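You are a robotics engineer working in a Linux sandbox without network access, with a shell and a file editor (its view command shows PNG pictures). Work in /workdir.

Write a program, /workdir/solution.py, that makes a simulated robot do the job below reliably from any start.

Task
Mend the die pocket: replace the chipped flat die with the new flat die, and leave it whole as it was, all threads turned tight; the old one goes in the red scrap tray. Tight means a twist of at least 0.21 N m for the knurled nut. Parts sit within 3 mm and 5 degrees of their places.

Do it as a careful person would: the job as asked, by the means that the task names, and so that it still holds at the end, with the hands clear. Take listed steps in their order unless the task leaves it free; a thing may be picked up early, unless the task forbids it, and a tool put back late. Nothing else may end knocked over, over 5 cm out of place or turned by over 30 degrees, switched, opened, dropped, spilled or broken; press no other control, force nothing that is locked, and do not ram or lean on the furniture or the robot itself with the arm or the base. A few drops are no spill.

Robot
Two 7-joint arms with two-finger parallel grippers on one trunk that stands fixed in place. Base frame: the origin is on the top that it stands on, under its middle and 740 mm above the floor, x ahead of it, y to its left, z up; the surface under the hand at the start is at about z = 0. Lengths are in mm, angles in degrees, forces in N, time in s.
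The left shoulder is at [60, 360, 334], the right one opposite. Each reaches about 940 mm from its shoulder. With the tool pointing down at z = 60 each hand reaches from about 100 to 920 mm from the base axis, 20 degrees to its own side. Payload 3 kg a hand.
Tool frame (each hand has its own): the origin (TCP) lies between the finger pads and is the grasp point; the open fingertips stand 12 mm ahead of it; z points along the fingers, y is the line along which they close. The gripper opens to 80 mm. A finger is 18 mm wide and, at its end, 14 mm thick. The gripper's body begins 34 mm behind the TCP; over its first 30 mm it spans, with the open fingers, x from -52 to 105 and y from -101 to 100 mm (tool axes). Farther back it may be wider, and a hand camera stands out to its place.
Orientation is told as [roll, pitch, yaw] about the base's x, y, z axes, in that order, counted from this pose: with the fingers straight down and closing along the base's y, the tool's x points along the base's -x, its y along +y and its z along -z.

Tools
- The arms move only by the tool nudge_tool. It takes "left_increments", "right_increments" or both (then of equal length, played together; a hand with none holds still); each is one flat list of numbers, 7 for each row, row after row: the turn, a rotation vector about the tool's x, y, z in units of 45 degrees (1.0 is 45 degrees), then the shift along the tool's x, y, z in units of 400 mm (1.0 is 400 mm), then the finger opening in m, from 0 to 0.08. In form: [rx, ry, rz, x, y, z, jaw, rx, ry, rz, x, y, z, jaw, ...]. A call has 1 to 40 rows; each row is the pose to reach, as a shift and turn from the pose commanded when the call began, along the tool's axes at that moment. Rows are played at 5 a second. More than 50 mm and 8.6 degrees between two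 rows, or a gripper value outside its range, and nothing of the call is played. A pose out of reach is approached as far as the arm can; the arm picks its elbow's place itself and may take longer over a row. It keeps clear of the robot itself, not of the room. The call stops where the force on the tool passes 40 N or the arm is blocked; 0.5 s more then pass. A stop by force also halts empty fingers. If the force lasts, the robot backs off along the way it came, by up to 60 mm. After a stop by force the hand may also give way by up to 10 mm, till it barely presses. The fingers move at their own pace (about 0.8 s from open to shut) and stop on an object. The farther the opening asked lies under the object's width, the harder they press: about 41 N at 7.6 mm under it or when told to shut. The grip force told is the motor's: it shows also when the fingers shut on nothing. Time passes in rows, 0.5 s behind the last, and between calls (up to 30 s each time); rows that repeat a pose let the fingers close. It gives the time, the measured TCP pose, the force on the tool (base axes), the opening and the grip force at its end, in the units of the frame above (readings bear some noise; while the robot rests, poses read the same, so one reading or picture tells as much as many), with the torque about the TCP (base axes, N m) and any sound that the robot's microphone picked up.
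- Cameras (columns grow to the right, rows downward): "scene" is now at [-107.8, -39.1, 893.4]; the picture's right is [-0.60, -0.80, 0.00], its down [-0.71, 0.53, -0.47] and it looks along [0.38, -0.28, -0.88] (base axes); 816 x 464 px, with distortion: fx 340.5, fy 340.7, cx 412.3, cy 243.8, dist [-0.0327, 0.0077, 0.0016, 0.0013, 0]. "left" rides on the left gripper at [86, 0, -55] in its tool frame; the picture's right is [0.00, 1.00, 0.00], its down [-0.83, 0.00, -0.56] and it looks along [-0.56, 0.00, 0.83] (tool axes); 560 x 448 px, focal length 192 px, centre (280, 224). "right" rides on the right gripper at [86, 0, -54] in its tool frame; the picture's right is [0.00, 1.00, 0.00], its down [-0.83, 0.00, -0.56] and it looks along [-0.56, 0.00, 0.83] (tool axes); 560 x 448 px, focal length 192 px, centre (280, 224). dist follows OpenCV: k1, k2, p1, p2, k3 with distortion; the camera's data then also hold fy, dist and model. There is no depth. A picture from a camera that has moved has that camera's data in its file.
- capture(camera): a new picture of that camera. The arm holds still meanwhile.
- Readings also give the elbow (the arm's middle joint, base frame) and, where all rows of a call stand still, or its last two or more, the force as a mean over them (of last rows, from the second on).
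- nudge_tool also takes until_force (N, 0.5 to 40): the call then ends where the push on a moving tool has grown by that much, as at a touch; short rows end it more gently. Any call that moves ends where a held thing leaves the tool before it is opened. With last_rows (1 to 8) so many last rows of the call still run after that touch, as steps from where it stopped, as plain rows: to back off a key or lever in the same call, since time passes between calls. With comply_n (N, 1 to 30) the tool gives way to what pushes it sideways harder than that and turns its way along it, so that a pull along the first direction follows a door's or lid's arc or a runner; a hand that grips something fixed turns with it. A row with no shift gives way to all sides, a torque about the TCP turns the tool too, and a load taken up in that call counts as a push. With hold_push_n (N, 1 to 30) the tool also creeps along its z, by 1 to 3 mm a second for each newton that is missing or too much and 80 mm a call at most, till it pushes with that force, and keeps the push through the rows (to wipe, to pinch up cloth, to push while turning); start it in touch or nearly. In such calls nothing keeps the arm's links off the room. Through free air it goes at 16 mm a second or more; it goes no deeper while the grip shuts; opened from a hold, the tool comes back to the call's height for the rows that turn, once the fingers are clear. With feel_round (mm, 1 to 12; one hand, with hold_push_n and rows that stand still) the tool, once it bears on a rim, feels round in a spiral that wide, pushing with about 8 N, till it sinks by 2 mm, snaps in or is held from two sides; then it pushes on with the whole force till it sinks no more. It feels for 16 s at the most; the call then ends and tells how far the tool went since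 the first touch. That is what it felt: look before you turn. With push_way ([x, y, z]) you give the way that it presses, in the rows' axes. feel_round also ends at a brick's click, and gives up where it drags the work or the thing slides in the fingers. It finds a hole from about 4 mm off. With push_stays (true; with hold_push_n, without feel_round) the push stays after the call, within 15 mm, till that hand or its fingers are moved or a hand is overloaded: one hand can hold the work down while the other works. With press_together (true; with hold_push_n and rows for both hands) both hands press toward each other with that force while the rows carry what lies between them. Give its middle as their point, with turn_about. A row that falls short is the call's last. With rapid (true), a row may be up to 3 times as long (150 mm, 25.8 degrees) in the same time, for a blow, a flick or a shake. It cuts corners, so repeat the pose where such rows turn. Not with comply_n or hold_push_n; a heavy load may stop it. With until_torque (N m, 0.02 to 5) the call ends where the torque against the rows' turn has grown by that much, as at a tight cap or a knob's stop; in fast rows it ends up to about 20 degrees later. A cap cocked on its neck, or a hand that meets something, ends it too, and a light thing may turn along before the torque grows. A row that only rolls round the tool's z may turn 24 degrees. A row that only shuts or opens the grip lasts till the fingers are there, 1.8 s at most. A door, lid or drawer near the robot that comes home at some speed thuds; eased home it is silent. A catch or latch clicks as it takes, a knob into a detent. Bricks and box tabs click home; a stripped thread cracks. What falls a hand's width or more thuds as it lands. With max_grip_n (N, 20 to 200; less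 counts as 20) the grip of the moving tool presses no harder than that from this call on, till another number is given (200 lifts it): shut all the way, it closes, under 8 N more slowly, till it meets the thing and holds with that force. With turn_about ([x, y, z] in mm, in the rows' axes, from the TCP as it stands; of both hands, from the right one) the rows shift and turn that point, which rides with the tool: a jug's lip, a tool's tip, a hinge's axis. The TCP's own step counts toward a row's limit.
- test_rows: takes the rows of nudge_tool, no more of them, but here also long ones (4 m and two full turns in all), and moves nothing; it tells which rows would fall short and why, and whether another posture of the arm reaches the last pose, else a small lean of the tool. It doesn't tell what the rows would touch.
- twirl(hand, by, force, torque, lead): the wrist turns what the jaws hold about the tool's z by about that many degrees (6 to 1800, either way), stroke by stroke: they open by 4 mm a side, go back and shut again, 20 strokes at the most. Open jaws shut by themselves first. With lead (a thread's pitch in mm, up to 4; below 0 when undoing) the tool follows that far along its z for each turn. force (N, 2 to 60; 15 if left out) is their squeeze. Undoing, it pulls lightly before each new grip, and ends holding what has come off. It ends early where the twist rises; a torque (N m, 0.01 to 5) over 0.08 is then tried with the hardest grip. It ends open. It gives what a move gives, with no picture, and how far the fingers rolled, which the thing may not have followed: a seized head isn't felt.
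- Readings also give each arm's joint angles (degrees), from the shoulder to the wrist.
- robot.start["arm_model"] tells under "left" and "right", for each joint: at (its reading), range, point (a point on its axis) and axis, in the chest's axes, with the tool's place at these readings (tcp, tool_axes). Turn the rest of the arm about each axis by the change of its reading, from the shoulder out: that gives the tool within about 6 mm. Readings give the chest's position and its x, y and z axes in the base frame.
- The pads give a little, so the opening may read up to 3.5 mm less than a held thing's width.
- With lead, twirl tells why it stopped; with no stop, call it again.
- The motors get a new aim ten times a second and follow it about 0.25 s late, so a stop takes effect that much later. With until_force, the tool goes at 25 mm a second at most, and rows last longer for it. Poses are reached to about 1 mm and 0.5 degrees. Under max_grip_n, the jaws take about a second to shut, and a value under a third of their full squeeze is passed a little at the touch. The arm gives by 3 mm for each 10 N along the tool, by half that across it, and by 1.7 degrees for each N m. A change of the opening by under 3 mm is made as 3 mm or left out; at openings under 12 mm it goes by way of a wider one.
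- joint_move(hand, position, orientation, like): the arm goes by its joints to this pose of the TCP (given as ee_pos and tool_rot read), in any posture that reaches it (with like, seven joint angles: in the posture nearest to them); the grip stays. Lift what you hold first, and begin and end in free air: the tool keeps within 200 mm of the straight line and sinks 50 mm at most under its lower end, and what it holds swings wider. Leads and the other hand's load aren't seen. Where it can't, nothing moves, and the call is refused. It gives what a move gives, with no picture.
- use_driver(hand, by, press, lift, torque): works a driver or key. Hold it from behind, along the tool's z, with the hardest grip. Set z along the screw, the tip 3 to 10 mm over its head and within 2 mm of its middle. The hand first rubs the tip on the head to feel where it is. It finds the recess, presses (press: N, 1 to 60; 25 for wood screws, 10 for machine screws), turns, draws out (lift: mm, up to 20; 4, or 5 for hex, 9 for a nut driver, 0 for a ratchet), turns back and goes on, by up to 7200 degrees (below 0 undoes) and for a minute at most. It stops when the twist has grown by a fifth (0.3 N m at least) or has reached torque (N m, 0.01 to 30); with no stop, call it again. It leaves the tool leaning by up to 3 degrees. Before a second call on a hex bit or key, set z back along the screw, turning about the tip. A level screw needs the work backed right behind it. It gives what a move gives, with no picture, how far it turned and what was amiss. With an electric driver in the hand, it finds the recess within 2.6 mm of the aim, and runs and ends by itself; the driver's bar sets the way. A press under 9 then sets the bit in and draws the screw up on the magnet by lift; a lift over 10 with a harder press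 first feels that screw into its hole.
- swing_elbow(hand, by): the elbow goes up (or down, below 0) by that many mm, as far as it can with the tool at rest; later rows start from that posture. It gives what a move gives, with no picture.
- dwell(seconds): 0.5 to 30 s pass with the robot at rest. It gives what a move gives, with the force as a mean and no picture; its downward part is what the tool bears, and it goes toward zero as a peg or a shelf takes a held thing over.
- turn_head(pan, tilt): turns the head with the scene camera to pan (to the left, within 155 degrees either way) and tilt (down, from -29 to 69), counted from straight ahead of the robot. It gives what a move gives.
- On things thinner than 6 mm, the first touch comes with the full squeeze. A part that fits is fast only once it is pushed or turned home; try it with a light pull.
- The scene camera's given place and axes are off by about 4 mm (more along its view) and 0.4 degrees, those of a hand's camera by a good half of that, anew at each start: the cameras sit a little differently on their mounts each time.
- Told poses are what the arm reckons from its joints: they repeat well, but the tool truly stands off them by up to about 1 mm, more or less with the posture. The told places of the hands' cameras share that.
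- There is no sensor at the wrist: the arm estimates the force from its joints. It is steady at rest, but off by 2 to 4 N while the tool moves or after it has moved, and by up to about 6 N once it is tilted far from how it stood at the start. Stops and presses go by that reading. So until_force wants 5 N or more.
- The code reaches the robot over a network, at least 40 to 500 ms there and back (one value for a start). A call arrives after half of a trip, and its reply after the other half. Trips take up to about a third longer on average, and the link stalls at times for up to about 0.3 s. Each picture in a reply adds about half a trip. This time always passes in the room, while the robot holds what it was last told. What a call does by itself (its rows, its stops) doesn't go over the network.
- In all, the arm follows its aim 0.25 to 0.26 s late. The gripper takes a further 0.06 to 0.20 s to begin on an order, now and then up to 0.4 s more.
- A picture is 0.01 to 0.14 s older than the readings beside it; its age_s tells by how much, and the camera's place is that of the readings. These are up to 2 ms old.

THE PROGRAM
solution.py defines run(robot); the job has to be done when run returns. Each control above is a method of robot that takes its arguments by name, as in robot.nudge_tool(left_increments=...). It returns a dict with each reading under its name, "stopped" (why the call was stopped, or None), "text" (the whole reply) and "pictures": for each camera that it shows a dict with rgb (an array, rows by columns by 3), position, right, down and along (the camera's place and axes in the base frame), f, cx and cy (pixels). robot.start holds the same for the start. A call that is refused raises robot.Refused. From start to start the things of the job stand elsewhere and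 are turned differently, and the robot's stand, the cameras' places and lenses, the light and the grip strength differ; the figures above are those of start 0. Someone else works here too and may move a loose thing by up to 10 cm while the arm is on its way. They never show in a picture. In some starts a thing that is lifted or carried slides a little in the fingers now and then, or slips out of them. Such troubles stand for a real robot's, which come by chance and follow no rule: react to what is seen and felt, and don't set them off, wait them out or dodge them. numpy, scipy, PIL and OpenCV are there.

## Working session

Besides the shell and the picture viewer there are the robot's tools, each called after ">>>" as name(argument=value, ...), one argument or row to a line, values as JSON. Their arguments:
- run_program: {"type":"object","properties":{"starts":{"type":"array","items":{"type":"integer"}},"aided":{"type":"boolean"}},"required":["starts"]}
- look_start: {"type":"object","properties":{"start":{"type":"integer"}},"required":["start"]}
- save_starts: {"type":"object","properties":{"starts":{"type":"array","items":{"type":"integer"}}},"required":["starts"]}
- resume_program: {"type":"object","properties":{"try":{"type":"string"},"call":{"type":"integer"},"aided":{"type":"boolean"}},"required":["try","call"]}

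Start 0 reads:
clock: 0.0
left_ee_pos: [610.2, 78.9, 314.1]
left_tool_rot: [-0.1, 0.0, 0.2]
left_wrist_force: [0.0, 0.0, 0.0]
left_moment: [0.0, 0.0, 0.0]
left_finger_gap: 80.0
left_grasp_force: 0.1
left_joint angles: [23.1, 12.9, 4.3, 104.4, -1.0, 62.8, 27.9]
left_elbow: [195.9, 295.0, 624.0]
right_ee_pos: [490.1, -459.3, 279.2]
right_tool_rot: [0.0, 0.0, 0.1]
right_wrist_force: [0.0, 0.0, 0.0]
right_moment: [0.0, 0.0, 0.0]
right_finger_gap: 80.0
right_grasp_force: 0.1
right_joint angles: [-13.8, -14.4, 0.8, 142.9, 0.2, 51.4, -13.2]
right_elbow: [62.1, -358.9, 661.1]
chest position: [-0.0, 0.0, 334.2]
chest axes: [[1.0, 0.0004, 0.0], [-0.0004, 1.0, 0.0], [0.0, 0.0, 1.0]]
head pan, tilt: [-36.9, 61.8]
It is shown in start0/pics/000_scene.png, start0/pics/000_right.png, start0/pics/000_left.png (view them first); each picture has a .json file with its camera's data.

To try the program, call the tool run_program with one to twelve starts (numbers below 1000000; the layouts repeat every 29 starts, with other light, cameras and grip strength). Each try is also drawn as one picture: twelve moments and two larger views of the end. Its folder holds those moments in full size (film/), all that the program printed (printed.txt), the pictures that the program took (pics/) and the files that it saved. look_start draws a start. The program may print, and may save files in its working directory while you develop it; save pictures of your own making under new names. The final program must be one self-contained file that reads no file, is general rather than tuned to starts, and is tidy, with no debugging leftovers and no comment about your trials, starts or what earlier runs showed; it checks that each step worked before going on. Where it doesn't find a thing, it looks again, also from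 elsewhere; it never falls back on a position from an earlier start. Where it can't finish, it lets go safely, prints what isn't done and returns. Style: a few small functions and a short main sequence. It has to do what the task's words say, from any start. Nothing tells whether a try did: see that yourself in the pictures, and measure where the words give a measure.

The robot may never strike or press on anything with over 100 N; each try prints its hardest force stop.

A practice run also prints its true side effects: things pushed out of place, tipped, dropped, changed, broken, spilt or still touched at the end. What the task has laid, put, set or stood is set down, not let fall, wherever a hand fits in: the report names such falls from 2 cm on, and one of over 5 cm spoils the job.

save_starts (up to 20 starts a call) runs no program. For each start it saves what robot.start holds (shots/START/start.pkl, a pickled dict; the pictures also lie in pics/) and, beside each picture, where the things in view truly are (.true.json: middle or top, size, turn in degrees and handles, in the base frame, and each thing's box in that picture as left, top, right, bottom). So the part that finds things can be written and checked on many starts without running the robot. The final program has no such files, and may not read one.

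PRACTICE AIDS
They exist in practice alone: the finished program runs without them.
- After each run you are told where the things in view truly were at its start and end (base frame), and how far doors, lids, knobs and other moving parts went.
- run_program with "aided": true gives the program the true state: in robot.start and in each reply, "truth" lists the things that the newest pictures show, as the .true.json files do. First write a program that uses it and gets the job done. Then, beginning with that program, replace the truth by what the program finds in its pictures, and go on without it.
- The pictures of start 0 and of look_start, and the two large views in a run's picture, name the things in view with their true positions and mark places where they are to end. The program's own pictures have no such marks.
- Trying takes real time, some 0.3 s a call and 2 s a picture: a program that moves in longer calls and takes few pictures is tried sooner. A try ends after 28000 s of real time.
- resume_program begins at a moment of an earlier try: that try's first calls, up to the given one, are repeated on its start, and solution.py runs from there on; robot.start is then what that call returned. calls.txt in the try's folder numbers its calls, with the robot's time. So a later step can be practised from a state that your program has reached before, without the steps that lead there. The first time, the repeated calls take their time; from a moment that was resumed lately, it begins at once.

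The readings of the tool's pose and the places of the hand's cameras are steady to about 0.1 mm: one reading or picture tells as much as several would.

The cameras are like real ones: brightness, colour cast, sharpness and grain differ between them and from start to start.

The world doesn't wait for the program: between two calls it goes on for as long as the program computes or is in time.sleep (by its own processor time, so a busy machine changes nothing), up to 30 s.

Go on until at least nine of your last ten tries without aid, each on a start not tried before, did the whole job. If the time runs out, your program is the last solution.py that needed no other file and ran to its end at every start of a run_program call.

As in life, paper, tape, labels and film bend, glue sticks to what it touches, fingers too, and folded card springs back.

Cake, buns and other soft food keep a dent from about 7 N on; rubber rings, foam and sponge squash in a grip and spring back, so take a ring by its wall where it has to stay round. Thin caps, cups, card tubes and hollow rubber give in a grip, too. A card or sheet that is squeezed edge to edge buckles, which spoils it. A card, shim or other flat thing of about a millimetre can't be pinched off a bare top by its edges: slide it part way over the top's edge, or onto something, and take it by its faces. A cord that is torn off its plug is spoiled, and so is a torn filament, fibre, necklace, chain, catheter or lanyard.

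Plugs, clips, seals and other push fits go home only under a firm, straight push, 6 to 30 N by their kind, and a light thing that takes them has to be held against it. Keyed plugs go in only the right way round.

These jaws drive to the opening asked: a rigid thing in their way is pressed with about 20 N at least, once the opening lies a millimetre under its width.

```bash
cd /workdir; ls -laR . | head -50; cat start0/pics/*.json; nproc; free -g; python3 -V; pip list 2>/dev/null
```

```text
.:
total 16
drwxr-xr-x  4 agent agent 4096 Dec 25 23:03 .
drwxr-xr-x 22 root  root  4096 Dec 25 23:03 ..
drwxr-xr-x  2 agent agent 4096 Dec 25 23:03 pics
drwxr-xr-x  3 agent agent 4096 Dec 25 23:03 start0

./pics:
total 8
drwxr-xr-x 2 agent agent 4096 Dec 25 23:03 .
drwxr-xr-x 4 agent agent 4096 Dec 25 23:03 ..

./start0:
total 12
drwxr-xr-x 3 agent agent 4096 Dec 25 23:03 .
drwxr-xr-x 4 agent agent 4096 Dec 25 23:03 ..
drwxr-xr-x 2 agent agent 4096 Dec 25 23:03 pics

./start0/pics:
total 1304
drwxr-xr-x 2 agent agent   4096 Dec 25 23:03 .
drwxr-xr-x 3 agent agent   4096 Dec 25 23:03 ..
-rw-r--r-- 1 agent agent    190 Jan  1  1970 000_left.json
-rw-r--r-- 1 agent agent 368932 Jan  1  1970 000_left.png
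-rw-r--r-- 1 agent agent    193 Jan  1  1970 000_right.json
-rw-r--r-- 1 agent agent 345715 Jan  1  1970 000_right.png
-rw-r--r-- 1 agent agent    275 Jan  1  1970 000_scene.json
-rw-r--r-- 1 agent agent 592782 Jan  1  1970 000_scene.png
{"position": [523.2, 78.4, 369.1], "right": [-0.0051, 1.0, -0.0008], "down": [0.827, 0.0047, 0.5622], "along": [0.5622, 0.0023, -0.827], "f": 192.5, "cx": 280.0, "cy": 224.0, "age_s": 0.038}{"position": [403.6, -460.2, 334.0], "right": [-0.0025, 1.0, 0.0005], "down": [0.8262, 0.0017, 0.5634], "along": [0.5634, 0.0018, -0.8262], "f": 192.5, "cx": 280.0, "cy": 224.0, "age_s": 0.032}{"position": [-107.8, -39.1, 893.4], "right": [-0.5996, -0.8003, 0.0], "down": [-0.7051, 0.5284, -0.4729], "along": [0.3784, -0.2836, -0.8811], "f": 340.5, "cx": 412.3, "cy": 243.8, "fy": 340.7, "dist": [-0.0327, 0.0077, 0.0016, 0.0013, 0], "model": "radial", "age_s": 0.033}2
               total        used        free      shared  buff/cache   available
Mem:               3           0           3           0           0           3
Swap:              0           0           0
Python 3.13.15
```

View /workdir/start0/pics/000_scene.png

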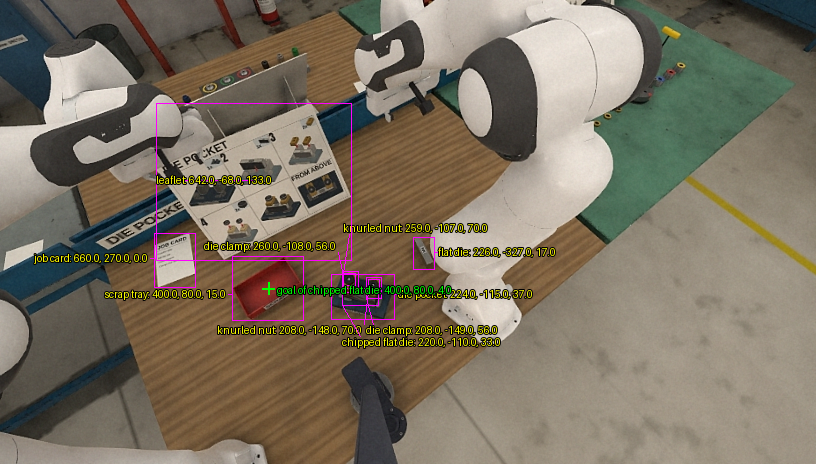

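View /workdir/start0/pics/000_right.png

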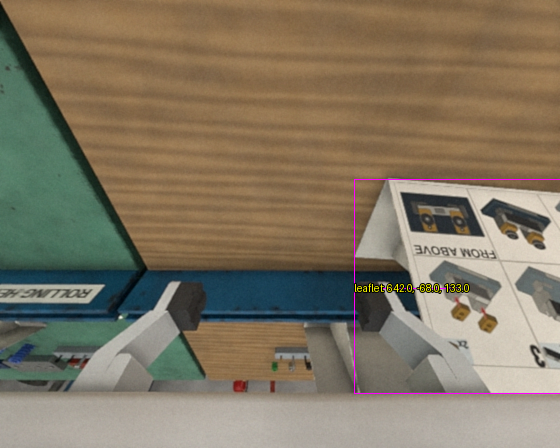

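View /workdir/start0/pics/000_left.png

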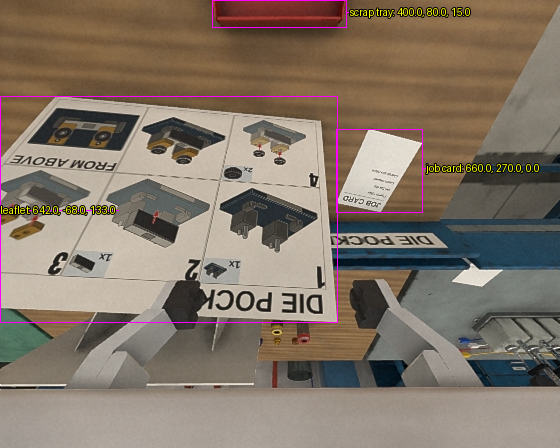

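>>> save_starts(
  starts=[0,1,2,3,4,5,6,7,8,9,10,11,12,13,14,15,16,17,18,19],
)

```text
shots/0: start.pkl, pics/000_scene.true.json, pics/000_right.true.json, pics/000_left.true.json
shots/1: start.pkl, pics/000_scene.true.json, pics/000_right.true.json, pics/000_left.true.json
shots/2: start.pkl, pics/000_scene.true.json, pics/000_right.true.json, pics/000_left.true.json
shots/3: start.pkl, pics/000_scene.true.json, pics/000_right.true.json, pics/000_left.true.json
shots/4: start.pkl, pics/000_scene.true.json, pics/000_right.true.json, pics/000_left.true.json
shots/5: start.pkl, pics/000_scene.true.json, pics/000_right.true.json, pics/000_left.true.json
shots/6: start.pkl, pics/000_scene.true.json, pics/000_right.true.json, pics/000_left.true.json
shots/7: start.pkl, pics/000_scene.true.json, pics/000_right.true.json, pics/000_left.true.json
shots/8: start.pkl, pics/000_scene.true.json, pics/000_right.true.json, pics/000_left.true.json
shots/9: start.pkl, pics/000_scene.true.json, pics/000_right.true.json, pics/000_left.true.json
shots/10: start.pkl, pics/000_scene.true.json, pics/000_right.true.json, pics/000_left.true.json
shots/11: start.pkl, pics/000_scene.true.json, pics/000_right.true.json, pics/000_left.true.json
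shots/12: start.pkl, pics/000_scene.true.json, pics/000_right.true.json, pics/000_left.true.json
shots/13: start.pkl, pics/000_scene.true.json, pics/000_right.true.json, pics/000_left.true.json
shots/14: start.pkl, pics/000_scene.true.json, pics/000_right.true.json, pics/000_left.true.json
shots/15: start.pkl, pics/000_scene.true.json, pics/000_right.true.json, pics/000_left.true.json
shots/16: start.pkl, pics/000_scene.true.json, pics/000_right.true.json, pics/000_left.true.json
shots/17: start.pkl, pics/000_scene.true.json, pics/000_right.true.json, pics/000_left.true.json
shots/18: start.pkl, pics/000_scene.true.json, pics/000_right.true.json, pics/000_left.true.json
shots/19: start.pkl, pics/000_scene.true.json, pics/000_right.true.json, pics/000_left.true.json
```

>>> save_starts(
  starts=[20,21,22,23,24,25,26,27,28,29,30,31,32,33,34,35,36,37,38,39],
)

```text
shots/20: start.pkl, pics/000_scene.true.json, pics/000_right.true.json, pics/000_left.true.json
shots/21: start.pkl, pics/000_scene.true.json, pics/000_right.true.json, pics/000_left.true.json
shots/22: start.pkl, pics/000_scene.true.json, pics/000_right.true.json, pics/000_left.true.json
shots/23: start.pkl, pics/000_scene.true.json, pics/000_right.true.json, pics/000_left.true.json
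shots/24: start.pkl, pics/000_scene.true.json, pics/000_right.true.json, pics/000_left.true.json
shots/25: start.pkl, pics/000_scene.true.json, pics/000_right.true.json, pics/000_left.true.json
shots/26: start.pkl, pics/000_scene.true.json, pics/000_right.true.json, pics/000_left.true.json
shots/27: start.pkl, pics/000_scene.true.json, pics/000_right.true.json, pics/000_left.true.json
shots/28: start.pkl, pics/000_scene.true.json, pics/000_right.true.json, pics/000_left.true.json
shots/29: start.pkl, pics/000_scene.true.json, pics/000_right.true.json, pics/000_left.true.json
shots/30: start.pkl, pics/000_scene.true.json, pics/000_right.true.json, pics/000_left.true.json
shots/31: start.pkl, pics/000_scene.true.json, pics/000_right.true.json, pics/000_left.true.json
shots/32: start.pkl, pics/000_scene.true.json, pics/000_right.true.json, pics/000_left.true.json
shots/33: start.pkl, pics/000_scene.true.json, pics/000_right.true.json, pics/000_left.true.json
shots/34: start.pkl, pics/000_scene.true.json, pics/000_right.true.json, pics/000_left.true.json
shots/35: start.pkl, pics/000_scene.true.json, pics/000_right.true.json, pics/000_left.true.json
shots/36: start.pkl, pics/000_scene.true.json, pics/000_right.true.json, pics/000_left.true.json
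shots/37: start.pkl, pics/000_scene.true.json, pics/000_right.true.json, pics/000_left.true.json
shots/38: start.pkl, pics/000_scene.true.json, pics/000_right.true.json, pics/000_left.true.json
shots/39: start.pkl, pics/000_scene.true.json, pics/000_right.true.json, pics/000_left.true.json
```

```bash
cd /workdir; ls shots/0 shots/0/pics; cat shots/0/pics/000_scene.true.json; python3 -c "
import pickle
s=pickle.load(open('shots/0/start.pkl','rb'))
for k,v in s.items():
    if k=='pictures':
        for c,p in v.items(): print(c,{a:(b if a!='rgb' else b.shape) for a,b in p.items()})
    else: print(k,repr(v))
"
```

```text
shots/0:
pics
start.pkl

shots/0/pics:
000_left.json
000_left.png
000_left.true.json
000_right.json
000_right.png
000_right.true.json
000_scene.json
000_scene.png
000_scene.true.json
{"time_s": 0.0, "things": [{"name": "die pocket", "centre": [224.0, -115.0, 37.0], "size": [150.0, 92.0, 74.0], "yaw": -142.0, "tilt": 0, "foot_top_z": [0.0, 74.0], "box": [331, 274, 394, 319]}, {"name": "flat die", "centre": [226.0, -327.0, 17.0], "size": [90.0, 20.0, 34.0], "yaw": -12.0, "tilt": 0, "foot_top_z": [0.0, 34.0], "box": [413, 237, 434, 269]}, {"name": "die clamp", "centre": [260.0, -108.0, 56.0], "size": [26.0, 50.0, 12.0], "yaw": -142.0, "tilt": 0, "foot_top_z": [50.0, 62.0], "box": [342, 271, 358, 292]}, {"name": "die clamp", "centre": [208.0, -149.0, 56.0], "size": [26.0, 50.0, 12.0], "yaw": -142.0, "tilt": 0, "foot_top_z": [50.0, 62.0], "box": [366, 277, 381, 298]}, {"name": "knurled nut", "centre": [259.0, -107.0, 70.0], "size": [28.0, 28.0, 16.0], "yaw": -142.0, "tilt": 0, "foot_top_z": [62.0, 78.0], "box": [343, 273, 355, 285]}, {"name": "knurled nut", "centre": [208.0, -148.0, 70.0], "size": [28.0, 28.0, 16.0], "yaw": -142.0, "tilt": 0, "foot_top_z":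 [62.0, 78.0], "box": [368, 279, 379, 291]}, {"name": "chipped flat die", "centre": [220.0, -110.0, 33.0], "size": [90.0, 20.0, 34.0], "yaw": -142.0, "tilt": 0, "foot_top_z": [16.0, 50.0], "box": [342, 288, 378, 305]}, {"name": "red scrap tray", "top": [400.0, 80.0, 4.0], "size": [148.0, 88.0], "yaw": -90.0}, {"name": "leaflet", "centre": [642.0, -68.0, 133.0], "size": [420.0, 193.0, 265.0], "yaw": -95.0, "tilt": 0, "foot_top_z": [0.0, 265.0], "box": [156, 103, 351, 260]}, {"name": "job card", "centre": [660.0, 270.0, 0.0], "size": [105.0, 148.0, 1.0], "yaw": -103.0, "tilt": 0, "foot_top_z": [0.0, 1.0], "box": [154, 233, 195, 287]}, {"name": "scrap tray", "centre": [400.0, 80.0, 15.0], "size": [160.0, 100.0, 30.0], "yaw": -90.0, "tilt": 0, "foot_top_z": [0.0, 30.0], "box": [232, 256, 303, 320]}]}stopped None
text 'clock: 0.0\nleft_ee_pos: [610.2, 78.9, 314.1]\nleft_tool_rot: [-0.1, 0.0, 0.2]\nleft_wrist_force: [0.0, 0.0, 0.0]\nleft_moment: [0.0, 0.0, 0.0]\nleft_finger_gap: 80.0\nleft_grasp_force: 0.1\nleft_joint angles: [23.1, 12.9, 4.3, 104.4, -1.0, 62.8, 27.9]\nleft_elbow: [195.9, 295.0, 624.0]\nright_ee_pos: [490.1, -459.3, 279.2]\nright_tool_rot: [0.0, 0.0, 0.1]\nright_wrist_force: [0.0, 0.0, 0.0]\nright_moment: [0.0, 0.0, 0.0]\nright_finger_gap: 80.0\nright_grasp_force: 0.1\nright_joint angles: [-13.8, -14.4, 0.8, 142.9, 0.2, 51.4, -13.2]\nright_elbow: [62.1, -358.9, 661.1]\nchest position: [-0.0, 0.0, 334.2]\nchest axes: [[1.0, 0.0004, 0.0], [-0.0004, 1.0, 0.0], [0.0, 0.0, 1.0]]\nhead pan, tilt: [-36.9, 61.8]'
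clock 0.0
left_ee_pos [610.2, 78.9, 314.1]
left_tool_rot [-0.1, 0.0, 0.2]
left_wrist_force [0.0, 0.0, 0.0]
left_moment [0.0, 0.0, 0.0]
left_finger_gap 80.0
left_grasp_force 0.1
left_joint angles [23.1, 12.9, 4.3, 104.4, -1.0, 62.8, 27.9]
left_elbow [195.9, 295.0, 624.0]
right_ee_pos [490.1, -459.3, 279.2]
right_tool_rot [0.0, 0.0, 0.1]
right_wrist_force [0.0, 0.0, 0.0]
right_moment [0.0, 0.0, 0.0]
right_finger_gap 80.0
right_grasp_force 0.1
right_joint angles [-13.8, -14.4, 0.8, 142.9, 0.2, 51.4, -13.2]
right_elbow [62.1, -358.9, 661.1]
chest position [-0.0, 0.0, 334.2]
chest axes [[1.0, 0.0004, 0.0], [-0.0004, 1.0, 0.0], [0.0, 0.0, 1.0]]
head pan, tilt [-36.9, 61.8]
scene {'position': array([-107.8,  -39.1,  893.4]), 'right': array([-0.5996, -0.8003,  0.    ]), 'down': array([-0.7051,  0.5284, -0.4729]), 'along': array([ 0.3784, -0.2836, -0.8811]), 'f': 340.5, 'cx': 412.3, 'cy': 243.8, 'fy': 340.7, 'dist': array([-0.0327,  0.0077,  0.0016,  0.0013,  0.    ]), 'model': 'radial', 'age_s': 0.033, 'rgb': (464, 816, 3)}
right {'position': array([ 403.6, -460.2,  334. ]), 'right': array([-2.5e-03,  1.0e+00,  5.0e-04]), 'down': array([0.8262, 0.0017, 0.5634]), 'along': array([ 0.5634,  0.0018, -0.8262]), 'f': 192.5, 'cx': 280.0, 'cy': 224.0, 'age_s': 0.032, 'rgb': (448, 560, 3)}
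left {'position': array([523.2,  78.4, 369.1]), 'right': array([-5.1e-03,  1.0e+00, -8.0e-04]), 'down': array([0.827 , 0.0047, 0.5622]), 'along': array([ 0.5622,  0.0023, -0.827 ]), 'f': 192.5, 'cx': 280.0, 'cy': 224.0, 'age_s': 0.038, 'rgb': (448, 560, 3)}
arm_model {'left': {'at': [23.13, 12.88, 4.25, 104.39, -0.95, 62.76, 27.91], 'range': [[-164.0, 164.0], [-99.0, 99.0], [-164.0, 164.0], [6.0, 174.0], [-164.0, 164.0], [-33.0, 179.0], [-209.0, 119.0]], 'point': [[60.0, 360.0, 0.0], [60.0, 360.0, 0.0], [124.8, 332.3, 308.1], [196.1, 295.2, 289.7], [532.4, 119.9, 187.4], [532.4, 119.9, 187.4], [610.2, 78.8, 80.4]], 'axis': [[0.0, 0.0, -1.0], [0.3929, 0.9196, 0.0], [-0.205, 0.0876, -0.9748], [0.4582, 0.8887, -0.0165], [-0.7868, 0.4142, 0.4576], [0.465, 0.8853, -0.0017], [0.0007, 0.0016, 1.0]], 'slides': [False, False, False, False, False, False, False], 'tcp': [610.1, 78.7, -19.6], 'tool_axes': [[-1.0, -0.0034, 0.0007], [-0.0034, 1.0, -0.0016], [-0.0007, -0.0016, -1.0]]}, 'right': {'at': [-13.82, -14.38, 0.79, 142.9, 0.23, 51.45, -13.24], 'range': [[-164.0, 164.0], [-99.0, 99.0], [-164.0, 164.0], [6.0, 174.0], [-164.0, 164.0], [-33.0, 179.0], [-209.0, 119.0]], 'point': [[60.0, -360.0, 0.0], [60.0, -360.0, 0.0], [-16.2, -341.3, 306.1], [61.7, -359.2, 326.6], [404.3, -439.3, 152.0], [404.3, -439.3, 152.0], [490.0, -459.4, 45.1]], 'axis': [[0.0, 0.0, 1.0], [0.2389, 0.971, 0.0], [-0.2411, 0.0593, 0.9687], [0.2259, 0.9741, -0.0034], [0.7617, -0.1788, -0.6227], [0.2284, 0.9736, -0.0003], [0.0006, -0.0004, -1.0]], 'slides': [False, False, False, False, False, False, False], 'tcp': [490.1, -459.5, -54.9], 'tool_axes': [[-1.0, -0.0007, -0.0006], [-0.0007, 1.0, -0.0004], [0.0006, -0.0004, -1.0]]}}
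```

```bash
cd /workdir; python3 -c "
import pickle,json
for i in range(40):
    s=pickle.load(open(f'shots/{i}/start.pkl','rb'))
    T={}
    for c in ['scene','left','right']:
        for t in json.load(open(f'shots/{i}/pics/000_{c}.true.json'))['things']:
            T.setdefault(t['name'],[])
            v=(t.get('centre',t.get('top')),t['yaw'],t['size'],t.get('tilt'))
            if v not in T[t['name']]: T[t['name']].append(v)
    print(i,s['left_ee_pos'],s['right_ee_pos'],s['head pan, tilt'],s['pictures']['scene']['position'])
    for k in T:
        if k in ('die pocket','flat die','scrap tray','leaflet'): print('    ',k,T[k])
    print('     others',[k for k in T if k not in ('die pocket','flat die','scrap tray','leaflet')])
"
```

```text
0 [610.2, 78.9, 314.1] [490.1, -459.3, 279.2] [-36.9, 61.8] [-107.8  -39.1  893.4]
     die pocket [([224.0, -115.0, 37.0], -142.0, [150.0, 92.0, 74.0], 0)]
     flat die [([226.0, -327.0, 17.0], -12.0, [90.0, 20.0, 34.0], 0)]
     leaflet [([642.0, -68.0, 133.0], -95.0, [420.0, 193.0, 265.0], 0)]
     scrap tray [([400.0, 80.0, 15.0], -90.0, [160.0, 100.0, 30.0], 0)]
     others ['die clamp', 'knurled nut', 'chipped flat die', 'red scrap tray', 'job card']
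1 [568.8, 3.1, 321.6] [479.8, -505.8, 347.7] [25.0, 62.0] [-101.2   27.4  893.1]
     die pocket [([317.0, -166.0, 37.0], -62.0, [150.0, 92.0, 74.0], 0)]
     flat die [([178.0, -145.0, 17.0], -66.0, [90.0, 20.0, 34.0], 0)]
     leaflet [([551.0, -181.0, 133.0], -97.0, [420.0, 193.0, 265.0], 0), ([891.0, -170.0, 133.0], 90.0, [420.0, 193.0, 265.0], 0)]
     scrap tray [([350.0, 80.0, 15.0], -90.0, [160.0, 100.0, 30.0], 0)]
     others ['die clamp', 'knurled nut', 'chipped flat die', 'red scrap tray', 'job card']
2 [555.1, 71.4, 309.1] [416.9, -310.4, 293.4] [-6.0, 60.0] [-93.1  -7.1 895.5]
     die pocket [([318.0, -126.0, 37.0], -40.0, [150.0, 92.0, 74.0], 0)]
     flat die [([320.0, -303.0, 17.0], 129.0, [90.0, 20.0, 34.0], 0)]
     leaflet [([631.0, -172.0, 133.0], -94.0, [420.0, 193.0, 265.0], 0)]
     scrap tray [([400.0, 130.0, 15.0], -90.0, [160.0, 100.0, 30.0], 0)]
     others ['die clamp', 'knurled nut', 'chipped flat die', 'red scrap tray', 'job card']
3 [547.4, 50.9, 269.3] [577.8, -385.1, 339.5] [0.9, 66.1] [-100.3    0.9  888.7]
     die pocket [([356.0, -151.0, 37.0], -38.0, [150.0, 92.0, 74.0], 0)]
     flat die [([150.0, -94.0, 17.0], 87.0, [90.0, 20.0, 34.0], 0)]
     leaflet [([561.0, -67.0, 133.0], -91.0, [420.0, 193.0, 265.0], 0), ([891.0, -120.0, 133.0], 90.0, [420.0, 193.0, 265.0], 0)]
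     scrap tray [([350.0, 130.0, 15.0], -90.0, [160.0, 100.0, 30.0], 0)]
     others ['die clamp', 'knurled nut', 'chipped flat die', 'red scrap tray', 'job card']
4 [533.3, 170.5, 269.7] [477.2, -251.4, 331.4] [2.6, 68.7] [-103.6    2.6  886.1]
     die pocket [([167.0, -51.0, 37.0], -137.0, [150.0, 92.0, 74.0], 0)]
     flat die [([159.0, -226.0, 17.0], -85.0, [90.0, 20.0, 34.0], 0)]
     leaflet [([533.0, -59.0, 133.0], -86.0, [420.0, 193.0, 265.0], 0)]
     scrap tray [([350.0, 180.0, 15.0], -90.0, [160.0, 100.0, 30.0], 0)]
     others ['die clamp', 'knurled nut', 'chipped flat die', 'red scrap tray', 'job card']
5 [532.9, -20.8, 253.5] [456.0, -524.4, 319.7] [8.7, 66.4] [-101.2    9.1  888.4]
     die pocket [([330.0, -93.0, 37.0], 132.0, [150.0, 92.0, 74.0], 0)]
     flat die [([264.0, 75.0, 17.0], 102.0, [90.0, 20.0, 34.0], 0)]
     others ['die clamp', 'knurled nut', 'chipped flat die', 'red scrap tray']
6 [525.1, 244.0, 299.1] [579.7, -318.5, 308.2] [-6.1, 62.0] [-95.5  -6.9 893.1]
     die pocket [([317.0, -73.0, 37.0], -40.0, [150.0, 92.0, 74.0], 0)]
     flat die [([448.0, -219.0, 17.0], -180.0, [90.0, 20.0, 34.0], 0)]
     leaflet [([588.0, 39.0, 133.0], -96.0, [420.0, 193.0, 265.0], 0)]
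     scrap tray [([400.0, 180.0, 15.0], -90.0, [160.0, 100.0, 30.0], 0)]
     others ['die clamp', 'knurled nut', 'chipped flat die', 'red scrap tray', 'job card']
7 [628.2, 60.4, 252.2] [488.0, -389.2, 268.3] [-0.5, 67.0] [-1.013e+02 -5.000e-01  8.878e+02]
     die pocket [([266.0, -118.0, 37.0], -128.0, [150.0, 92.0, 74.0], 0)]
     flat die [([66.0, -168.0, 17.0], 118.0, [90.0, 20.0, 34.0], 0)]
     leaflet [([552.0, -33.0, 133.0], -89.0, [420.0, 193.0, 265.0], 0), ([841.0, -120.0, 133.0], 90.0, [420.0, 193.0, 265.0], 0)]
     scrap tray [([300.0, 130.0, 15.0], -90.0, [160.0, 100.0, 30.0], 0)]
     others ['die clamp', 'knurled nut', 'chipped flat die', 'red scrap tray', 'job card']
8 [596.2, 79.5, 280.0] [502.9, -347.8, 320.1] [-20.1, 62.0] [-99.  -22.3 893.1]
     die pocket [([237.0, -116.0, 37.0], -106.0, [150.0, 92.0, 74.0], 0)]
     flat die [([448.0, -421.0, 17.0], -17.0, [90.0, 20.0, 34.0], 0)]
     leaflet [([643.0, -174.0, 133.0], -92.0, [420.0, 193.0, 265.0], 0)]
     scrap tray [([400.0, 80.0, 15.0], -90.0, [160.0, 100.0, 30.0], 0)]
     others ['die clamp', 'knurled nut', 'chipped flat die', 'red scrap tray', 'job card']
9 [540.6, -105.0, 352.5] [384.6, -584.3, 307.3] [-14.2, 68.9] [-105.6  -13.8  885.9]
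     die pocket [([97.0, -150.0, 37.0], -72.0, [150.0, 92.0, 74.0], 0)]
     flat die [([409.0, -42.0, 17.0], -10.0, [90.0, 20.0, 34.0], 0)]
     leaflet [([622.0, -110.0, 133.0], -94.0, [420.0, 193.0, 265.0], 0)]
     others ['die clamp', 'knurled nut', 'chipped flat die', 'red scrap tray']
10 [591.0, 163.2, 289.7] [467.1, -288.6, 254.3] [-18.5, 59.7] [-95.9 -21.5 895.8]
     die pocket [([315.0, -106.0, 37.0], -98.0, [150.0, 92.0, 74.0], 0)]
     flat die [([262.0, -339.0, 17.0], 5.0, [90.0, 20.0, 34.0], 0)]
     leaflet [([536.0, -263.0, 133.0], -91.0, [420.0, 193.0, 265.0], 0)]
     scrap tray [([400.0, 80.0, 15.0], -90.0, [160.0, 100.0, 30.0], 0)]
     others ['die clamp', 'knurled nut', 'chipped flat die', 'red scrap tray', 'job card']
11 [663.7, 186.5, 299.2] [694.3, -359.9, 240.0] [-6.2, 66.8] [-101.4   -6.4  887.9]
     die pocket [([302.0, -134.0, 37.0], -75.0, [150.0, 92.0, 74.0], 0)]
     flat die [([146.0, -248.0, 17.0], -171.0, [90.0, 20.0, 34.0], 0)]
     leaflet [([600.0, -98.0, 133.0], -92.0, [420.0, 193.0, 265.0], 0), ([941.0, -70.0, 133.0], 90.0, [420.0, 193.0, 265.0], 0)]
     scrap tray [([400.0, 180.0, 15.0], -90.0, [160.0, 100.0, 30.0], 0)]
     others ['die clamp', 'knurled nut', 'chipped flat die', 'red scrap tray', 'job card']
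12 [623.1, 160.5, 329.1] [567.8, -337.3, 357.1] [-21.8, 68.2] [-107.1  -21.3  886.6]
     die pocket [([276.0, -86.0, 37.0], -161.0, [150.0, 92.0, 74.0], 0)]
     flat die [([102.0, -171.0, 17.0], 158.0, [90.0, 20.0, 34.0], 0)]
     leaflet [([538.0, -48.0, 133.0], -93.0, [420.0, 193.0, 265.0], 0)]
     scrap tray [([350.0, 130.0, 15.0], -90.0, [160.0, 100.0, 30.0], 0)]
     others ['die clamp', 'knurled nut', 'chipped flat die', 'red scrap tray', 'job card']
13 [531.1, 148.9, 310.8] [525.6, -320.4, 256.5] [1.4, 62.3] [-95.4   1.5 892.8]
     die pocket [([308.0, -77.0, 37.0], -54.0, [150.0, 92.0, 74.0], 0)]
     flat die [([116.0, -179.0, 17.0], -119.0, [90.0, 20.0, 34.0], 0)]
     leaflet [([555.0, -189.0, 133.0], -78.0, [420.0, 193.0, 265.0], 0)]
     scrap tray [([350.0, 130.0, 15.0], -90.0, [160.0, 100.0, 30.0], 0)]
     others ['die clamp', 'knurled nut', 'chipped flat die', 'red scrap tray', 'job card']
14 [561.1, 369.0, 273.0] [519.2, -175.5, 286.8] [-32.8, 63.9] [-107.3  -33.9  891. ]
     die pocket [([276.0, 0.0, 37.0], -138.0, [150.0, 92.0, 74.0], 0)]
     flat die [([187.0, -292.0, 17.0], 127.0, [90.0, 20.0, 34.0], 0)]
     leaflet [([591.0, 64.0, 133.0], -98.0, [420.0, 193.0, 265.0], 0)]
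     scrap tray [([400.0, 180.0, 15.0], -90.0, [160.0, 100.0, 30.0], 0)]
     others ['die clamp', 'knurled nut', 'chipped flat die', 'red scrap tray', 'job card']
15 [574.6, 255.0, 268.7] [481.4, -240.2, 336.5] [3.3, 66.4] [-100.6    3.5  888.5]
     die pocket [([314.0, -75.0, 37.0], -115.0, [150.0, 92.0, 74.0], 0)]
     flat die [([166.0, -71.0, 17.0], -87.0, [90.0, 20.0, 34.0], 0)]
     leaflet [([540.0, -154.0, 133.0], -85.0, [420.0, 193.0, 265.0], 0)]
     scrap tray [([350.0, 180.0, 15.0], -90.0, [160.0, 100.0, 30.0], 0)]
     others ['die clamp', 'knurled nut', 'chipped flat die', 'red scrap tray', 'job card']
16 [594.6, 27.6, 292.5] [533.0, -405.4, 268.8] [-26.2, 66.3] [-106.5  -26.4  888.5]
     die pocket [([279.0, -132.0, 37.0], -47.0, [150.0, 92.0, 74.0], 0)]
     flat die [([337.0, -326.0, 17.0], 89.0, [90.0, 20.0, 34.0], 0)]
     leaflet [([634.0, -157.0, 133.0], -91.0, [420.0, 193.0, 265.0], 0), ([941.0, -70.0, 133.0], 90.0, [420.0, 193.0, 265.0], 0)]
     scrap tray [([330.0, 52.0, 15.0], -11.0, [160.0, 100.0, 30.0], 0)]
     others ['die clamp', 'knurled nut', 'chipped flat die', 'red scrap tray']
17 [555.3, -69.9, 300.3] [418.8, -545.3, 321.2] [-29.0, 63.9] [-105.3  -30.4  891. ]
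     die pocket [([466.0, -286.0, 37.0], -82.0, [150.0, 92.0, 74.0], 0)]
     flat die [([237.0, -194.0, 17.0], 2.0, [90.0, 20.0, 34.0], 0)]
     leaflet [([647.0, -124.0, 133.0], -91.0, [420.0, 193.0, 265.0], 0)]
     scrap tray [([278.0, -46.0, 15.0], -138.0, [160.0, 100.0, 30.0], 0)]
     others ['die clamp', 'knurled nut', 'chipped flat die', 'red scrap tray']
18 [538.1, 363.9, 333.2] [512.4, -140.5, 284.3] [8.2, 69.4] [-105.1    7.9  885.5]
     die pocket [([222.0, 3.0, 37.0], -103.0, [150.0, 92.0, 74.0], 0)]
     flat die [([80.0, -178.0, 17.0], 2.0, [90.0, 20.0, 34.0], 0)]
     leaflet [([661.0, -83.0, 133.0], -91.0, [420.0, 193.0, 265.0], 0)]
     scrap tray [([400.0, 180.0, 15.0], -90.0, [160.0, 100.0, 30.0], 0)]
     others ['die clamp', 'knurled nut', 'chipped flat die', 'red scrap tray', 'job card']
19 [556.4, 75.3, 312.8] [474.5, -266.7, 331.0] [-15.6, 60.4] [-95.6 -17.9 895. ]
     die pocket [([438.0, -118.0, 37.0], -147.0, [150.0, 92.0, 74.0], 0)]
     flat die [([287.0, -205.0, 17.0], -156.0, [90.0, 20.0, 34.0], 0)]
     leaflet [([644.0, -44.0, 133.0], -89.0, [420.0, 193.0, 265.0], 0)]
     scrap tray [([400.0, 130.0, 15.0], -90.0, [160.0, 100.0, 30.0], 0)]
     others ['die clamp', 'knurled nut', 'chipped flat die', 'red scrap tray', 'job card']
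20 [624.9, 116.1, 308.7] [505.8, -366.1, 321.0] [-15.2, 59.0] [-94.  -18.  896.6]
     die pocket [([192.0, -110.0, 37.0], -123.0, [150.0, 92.0, 74.0], 0)]
     flat die [([369.0, -200.0, 17.0], -81.0, [90.0, 20.0, 34.0], 0)]
     leaflet [([572.0, -240.0, 133.0], -80.0, [420.0, 193.0, 265.0], 0)]
     scrap tray [([400.0, 80.0, 15.0], -90.0, [160.0, 100.0, 30.0], 0)]
     others ['die clamp', 'knurled nut', 'chipped flat die', 'red scrap tray', 'job card']
21 [562.5, 125.6, 356.7] [414.8, -383.5, 330.1] [5.9, 67.1] [-101.8    6.   887.6]
     die pocket [([200.0, -127.0, 37.0], -112.0, [150.0, 92.0, 74.0], 0)]
     flat die [([336.0, -127.0, 17.0], -25.0, [90.0, 20.0, 34.0], 0)]
     leaflet [([609.0, -98.0, 133.0], -103.0, [420.0, 193.0, 265.0], 0)]
     scrap tray [([400.0, 180.0, 15.0], -90.0, [160.0, 100.0, 30.0], 0)]
     others ['die clamp', 'knurled nut', 'chipped flat die', 'red scrap tray', 'job card']
22 [551.8, -94.0, 343.3] [411.7, -499.5, 267.0] [-10.4, 65.5] [-100.4  -11.   889.3]
     die pocket [([215.0, -186.0, 37.0], -95.0, [150.0, 92.0, 74.0], 0)]
     flat die [([324.0, -475.0, 17.0], -77.0, [90.0, 20.0, 34.0], 0)]
     leaflet [([571.0, -137.0, 133.0], -91.0, [420.0, 193.0, 265.0], 0)]
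     scrap tray [([400.0, 80.0, 15.0], -90.0, [160.0, 100.0, 30.0], 0)]
     others ['die clamp', 'knurled nut', 'chipped flat die', 'red scrap tray']
23 [583.7, 174.0, 273.8] [598.2, -339.1, 270.5] [-4.3, 65.5] [-99.5  -4.6 889.3]
     die pocket [([392.0, -119.0, 37.0], -157.0, [150.0, 92.0, 74.0], 0)]
     flat die [([142.0, -6.0, 17.0], -136.0, [90.0, 20.0, 34.0], 0)]
     leaflet [([619.0, -182.0, 133.0], -97.0, [420.0, 193.0, 265.0], 0)]
     scrap tray [([400.0, 180.0, 15.0], -90.0, [160.0, 100.0, 30.0], 0)]
     others ['die clamp', 'knurled nut', 'chipped flat die', 'red scrap tray', 'job card']
24 [553.0, -52.4, 310.3] [392.4, -529.6, 249.9] [-12.6, 69.7] [-106.2  -12.1  885.1]
     die pocket [([89.0, -133.0, 37.0], -95.0, [150.0, 92.0, 74.0], 0)]
     flat die [([333.0, -121.0, 17.0], -157.0, [90.0, 20.0, 34.0], 0)]
     leaflet [([548.0, -12.0, 133.0], -96.0, [420.0, 193.0, 265.0], 0), ([891.0, -120.0, 133.0], 90.0, [420.0, 193.0, 265.0], 0)]
     scrap tray [([350.0, 130.0, 15.0], -90.0, [160.0, 100.0, 30.0], 0)]
     others ['die clamp', 'knurled nut', 'chipped flat die', 'red scrap tray']
25 [611.3, 163.4, 294.8] [547.6, -352.2, 278.5] [-11.5, 57.9] [-91.8 -13.8 898. ]
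     die pocket [([287.0, -99.0, 37.0], -61.0, [150.0, 92.0, 74.0], 0)]
     flat die [([364.0, -335.0, 17.0], 106.0, [90.0, 20.0, 34.0], 0)]
     leaflet [([550.0, -44.0, 133.0], -94.0, [420.0, 193.0, 265.0], 0)]
     scrap tray [([350.0, 130.0, 15.0], -90.0, [160.0, 100.0, 30.0], 0)]
     others ['die clamp', 'knurled nut', 'chipped flat die', 'red scrap tray', 'job card']
26 [543.7, 10.6, 254.4] [514.2, -363.9, 344.3] [-2.7, 65.4] [-99.4  -2.9 889.4]
     die pocket [([209.0, -135.0, 37.0], -91.0, [150.0, 92.0, 74.0], 0)]
     flat die [([382.0, -118.0, 17.0], -38.0, [90.0, 20.0, 34.0], 0)]
     leaflet [([571.0, -144.0, 133.0], -85.0, [420.0, 193.0, 265.0], 0), ([941.0, -70.0, 133.0], 90.0, [420.0, 193.0, 265.0], 0)]
     scrap tray [([400.0, 180.0, 15.0], -90.0, [160.0, 100.0, 30.0], 0)]
     others ['die clamp', 'knurled nut', 'chipped flat die', 'red scrap tray']
27 [550.2, -93.2, 354.7] [407.0, -539.2, 271.2] [-16.4, 64.3] [-100.4  -17.5  890.6]
     die pocket [([323.0, -301.0, 37.0], -137.0, [150.0, 92.0, 74.0], 0)]
     flat die [([152.0, -181.0, 17.0], -69.0, [90.0, 20.0, 34.0], 0)]
     leaflet [([558.0, -117.0, 133.0], -95.0, [420.0, 193.0, 265.0], 0)]
     scrap tray [([350.0, 80.0, 15.0], -90.0, [160.0, 100.0, 30.0], 0)]
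     others ['die clamp', 'knurled nut', 'chipped flat die', 'red scrap tray']
28 [540.9, 98.0, 311.9] [694.3, -360.0, 240.8] [-19.9, 67.0] [-104.9  -19.9  887.7]
     die pocket [([181.0, -90.0, 37.0], -121.0, [150.0, 92.0, 74.0], 0)]
     flat die [([65.0, -240.0, 17.0], -20.0, [90.0, 20.0, 34.0], 0)]
     leaflet [([543.0, -13.0, 133.0], -95.0, [420.0, 193.0, 265.0], 0), ([841.0, -120.0, 133.0], 90.0, [420.0, 193.0, 265.0], 0)]
     scrap tray [([300.0, 130.0, 15.0], -90.0, [160.0, 100.0, 30.0], 0)]
     others ['die clamp', 'knurled nut', 'chipped flat die', 'red scrap tray', 'job card']
29 [587.0, 86.1, 331.3] [522.5, -433.9, 261.0] [-8.7, 61.8] [-95.6 -10.  893.5]
     die pocket [([224.0, -115.0, 37.0], -142.0, [150.0, 92.0, 74.0], 0)]
     flat die [([226.0, -327.0, 17.0], -12.0, [90.0, 20.0, 34.0], 0)]
     leaflet [([642.0, -68.0, 133.0], -95.0, [420.0, 193.0, 265.0], 0)]
     scrap tray [([400.0, 80.0, 15.0], -90.0, [160.0, 100.0, 30.0], 0)]
     others ['die clamp', 'knurled nut', 'chipped flat die', 'red scrap tray', 'job card']
30 [539.3, 77.0, 343.8] [418.1, -363.2, 333.4] [0.0, 65.2] [-9.910e+01 -1.000e-01  8.896e+02]
     die pocket [([317.0, -166.0, 37.0], -62.0, [150.0, 92.0, 74.0], 0)]
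     flat die [([178.0, -145.0, 17.0], -66.0, [90.0, 20.0, 34.0], 0)]
     leaflet [([551.0, -181.0, 133.0], -97.0, [420.0, 193.0, 265.0], 0)]
     scrap tray [([350.0, 80.0, 15.0], -90.0, [160.0, 100.0, 30.0], 0)]
     others ['die clamp', 'knurled nut', 'chipped flat die', 'red scrap tray', 'job card']
31 [642.2, 161.5, 270.4] [416.3, -304.8, 277.0] [0.1, 64.3] [-9.790e+01  1.000e-01  8.906e+02]
     die pocket [([318.0, -126.0, 37.0], -40.0, [150.0, 92.0, 74.0], 0)]
     flat die [([319.0, -303.0, 17.0], 129.0, [90.0, 20.0, 34.0], 0)]
     leaflet [([631.0, -172.0, 133.0], -94.0, [420.0, 193.0, 265.0], 0)]
     scrap tray [([400.0, 130.0, 15.0], -90.0, [160.0, 100.0, 30.0], 0)]
     others ['die clamp', 'knurled nut', 'chipped flat die', 'red scrap tray', 'job card']
32 [544.5, 67.0, 333.7] [490.0, -459.4, 257.7] [-1.7, 65.8] [-99.8  -1.8 889. ]
     die pocket [([356.0, -151.0, 37.0], -38.0, [150.0, 92.0, 74.0], 0)]
     flat die [([150.0, -94.0, 17.0], 87.0, [90.0, 20.0, 34.0], 0)]
     leaflet [([561.0, -67.0, 133.0], -91.0, [420.0, 193.0, 265.0], 0)]
     scrap tray [([350.0, 130.0, 15.0], -90.0, [160.0, 100.0, 30.0], 0)]
     others ['die clamp', 'knurled nut', 'chipped flat die', 'red scrap tray', 'job card']
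33 [618.0, 237.9, 289.9] [576.0, -221.6, 352.2] [-0.8, 64.0] [-9.75e+01 -8.00e-01  8.91e+02]
     die pocket [([167.0, -51.0, 37.0], -137.0, [150.0, 92.0, 74.0], 0)]
     flat die [([159.0, -226.0, 17.0], -85.0, [90.0, 20.0, 34.0], 0)]
     leaflet [([533.0, -59.0, 133.0], -86.0, [420.0, 193.0, 265.0], 0), ([891.0, -70.0, 133.0], 90.0, [420.0, 193.0, 265.0], 0)]
     scrap tray [([350.0, 180.0, 15.0], -90.0, [160.0, 100.0, 30.0], 0)]
     others ['die clamp', 'knurled nut', 'chipped flat die', 'red scrap tray', 'job card']
34 [484.1, -17.3, 357.6] [437.8, -446.7, 358.8] [-5.9, 66.4] [-100.9   -6.1  888.4]
     die pocket [([330.0, -93.0, 37.0], 132.0, [150.0, 92.0, 74.0], 0)]
     flat die [([264.0, 75.0, 17.0], 102.0, [90.0, 20.0, 34.0], 0)]
     others ['die clamp', 'knurled nut', 'chipped flat die', 'red scrap tray']
35 [583.2, 193.6, 271.3] [519.6, -259.7, 273.9] [-20.6, 54.5] [-91.4 -25.9 902.2]
     die pocket [([317.0, -73.0, 37.0], -40.0, [150.0, 92.0, 74.0], 0)]
     flat die [([448.0, -219.0, 17.0], -180.0, [90.0, 20.0, 34.0], 0)]
     leaflet [([588.0, 39.0, 133.0], -96.0, [420.0, 193.0, 265.0], 0)]
     scrap tray [([400.0, 180.0, 15.0], -90.0, [160.0, 100.0, 30.0], 0)]
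     others ['die clamp', 'knurled nut', 'chipped flat die', 'red scrap tray', 'job card']
36 [555.4, 63.1, 300.1] [476.4, -293.9, 302.8] [-3.0, 70.1] [-105.5   -2.9  884.7]
     die pocket [([266.0, -118.0, 37.0], -128.0, [150.0, 92.0, 74.0], 0)]
     flat die [([66.0, -168.0, 17.0], 118.0, [90.0, 20.0, 34.0], 0)]
     leaflet [([552.0, -33.0, 133.0], -89.0, [420.0, 193.0, 265.0], 0), ([841.0, -120.0, 133.0], 90.0, [420.0, 193.0, 265.0], 0)]
     scrap tray [([300.0, 130.0, 15.0], -90.0, [160.0, 100.0, 30.0], 0)]
     others ['die clamp', 'knurled nut', 'chipped flat die', 'red scrap tray', 'job card']
37 [554.1, 78.3, 343.4] [413.4, -321.6, 260.2] [-22.8, 62.5] [-100.7  -25.   892.6]
     die pocket [([237.0, -116.0, 37.0], -106.0, [150.0, 92.0, 74.0], 0)]
     flat die [([448.0, -421.0, 17.0], -17.0, [90.0, 20.0, 34.0], 0)]
     leaflet [([643.0, -174.0, 133.0], -92.0, [420.0, 193.0, 265.0], 0)]
     scrap tray [([400.0, 80.0, 15.0], -90.0, [160.0, 100.0, 30.0], 0)]
     others ['die clamp', 'knurled nut', 'chipped flat die', 'red scrap tray', 'job card']
38 [612.4, -0.8, 338.9] [455.9, -493.5, 263.9] [-13.7, 69.1] [-105.7  -13.3  885.7]
     die pocket [([97.0, -150.0, 37.0], -72.0, [150.0, 92.0, 74.0], 0)]
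     flat die [([409.0, -42.0, 17.0], -10.0, [90.0, 20.0, 34.0], 0)]
     leaflet [([622.0, -110.0, 133.0], -94.0, [420.0, 193.0, 265.0], 0), ([941.0, -70.0, 133.0], 90.0, [420.0, 193.0, 265.0], 0)]
     scrap tray [([400.0, 180.0, 15.0], -90.0, [160.0, 100.0, 30.0], 0)]
     others ['die clamp', 'knurled nut', 'chipped flat die', 'red scrap tray']
39 [556.8, 61.7, 269.8] [471.2, -252.8, 355.7] [-1.9, 65.2] [-99.1  -2.  889.7]
     die pocket [([315.0, -106.0, 37.0], -98.0, [150.0, 92.0, 74.0], 0)]
     flat die [([262.0, -339.0, 17.0], 5.0, [90.0, 20.0, 34.0], 0)]
     leaflet [([536.0, -263.0, 133.0], -91.0, [420.0, 193.0, 265.0], 0)]
     scrap tray [([400.0, 80.0, 15.0], -90.0, [160.0, 100.0, 30.0], 0)]
     others ['die clamp', 'knurled nut', 'chipped flat die', 'red scrap tray', 'job card']
```

```bash
cd /workdir; mkdir -p dev; python3 -c "
import pickle,json,numpy as np,cv2
ims=[]
for i in range(12):
    s=pickle.load(open(f'shots/{i}/start.pkl','rb'))
    im=s['pictures']['scene']['rgb'].copy()
    cv2.putText(im,str(i),(10,30),0,1,(255,255,0),2)
    ims.append(im)
for k in range(2):
    m=np.vstack([np.hstack(ims[k*6+r*2:k*6+r*2+2]) for r in range(3)])
    cv2.imwrite(f'dev/m{k}.png',m[...,::-1])
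"
```

```text
(no output)
```

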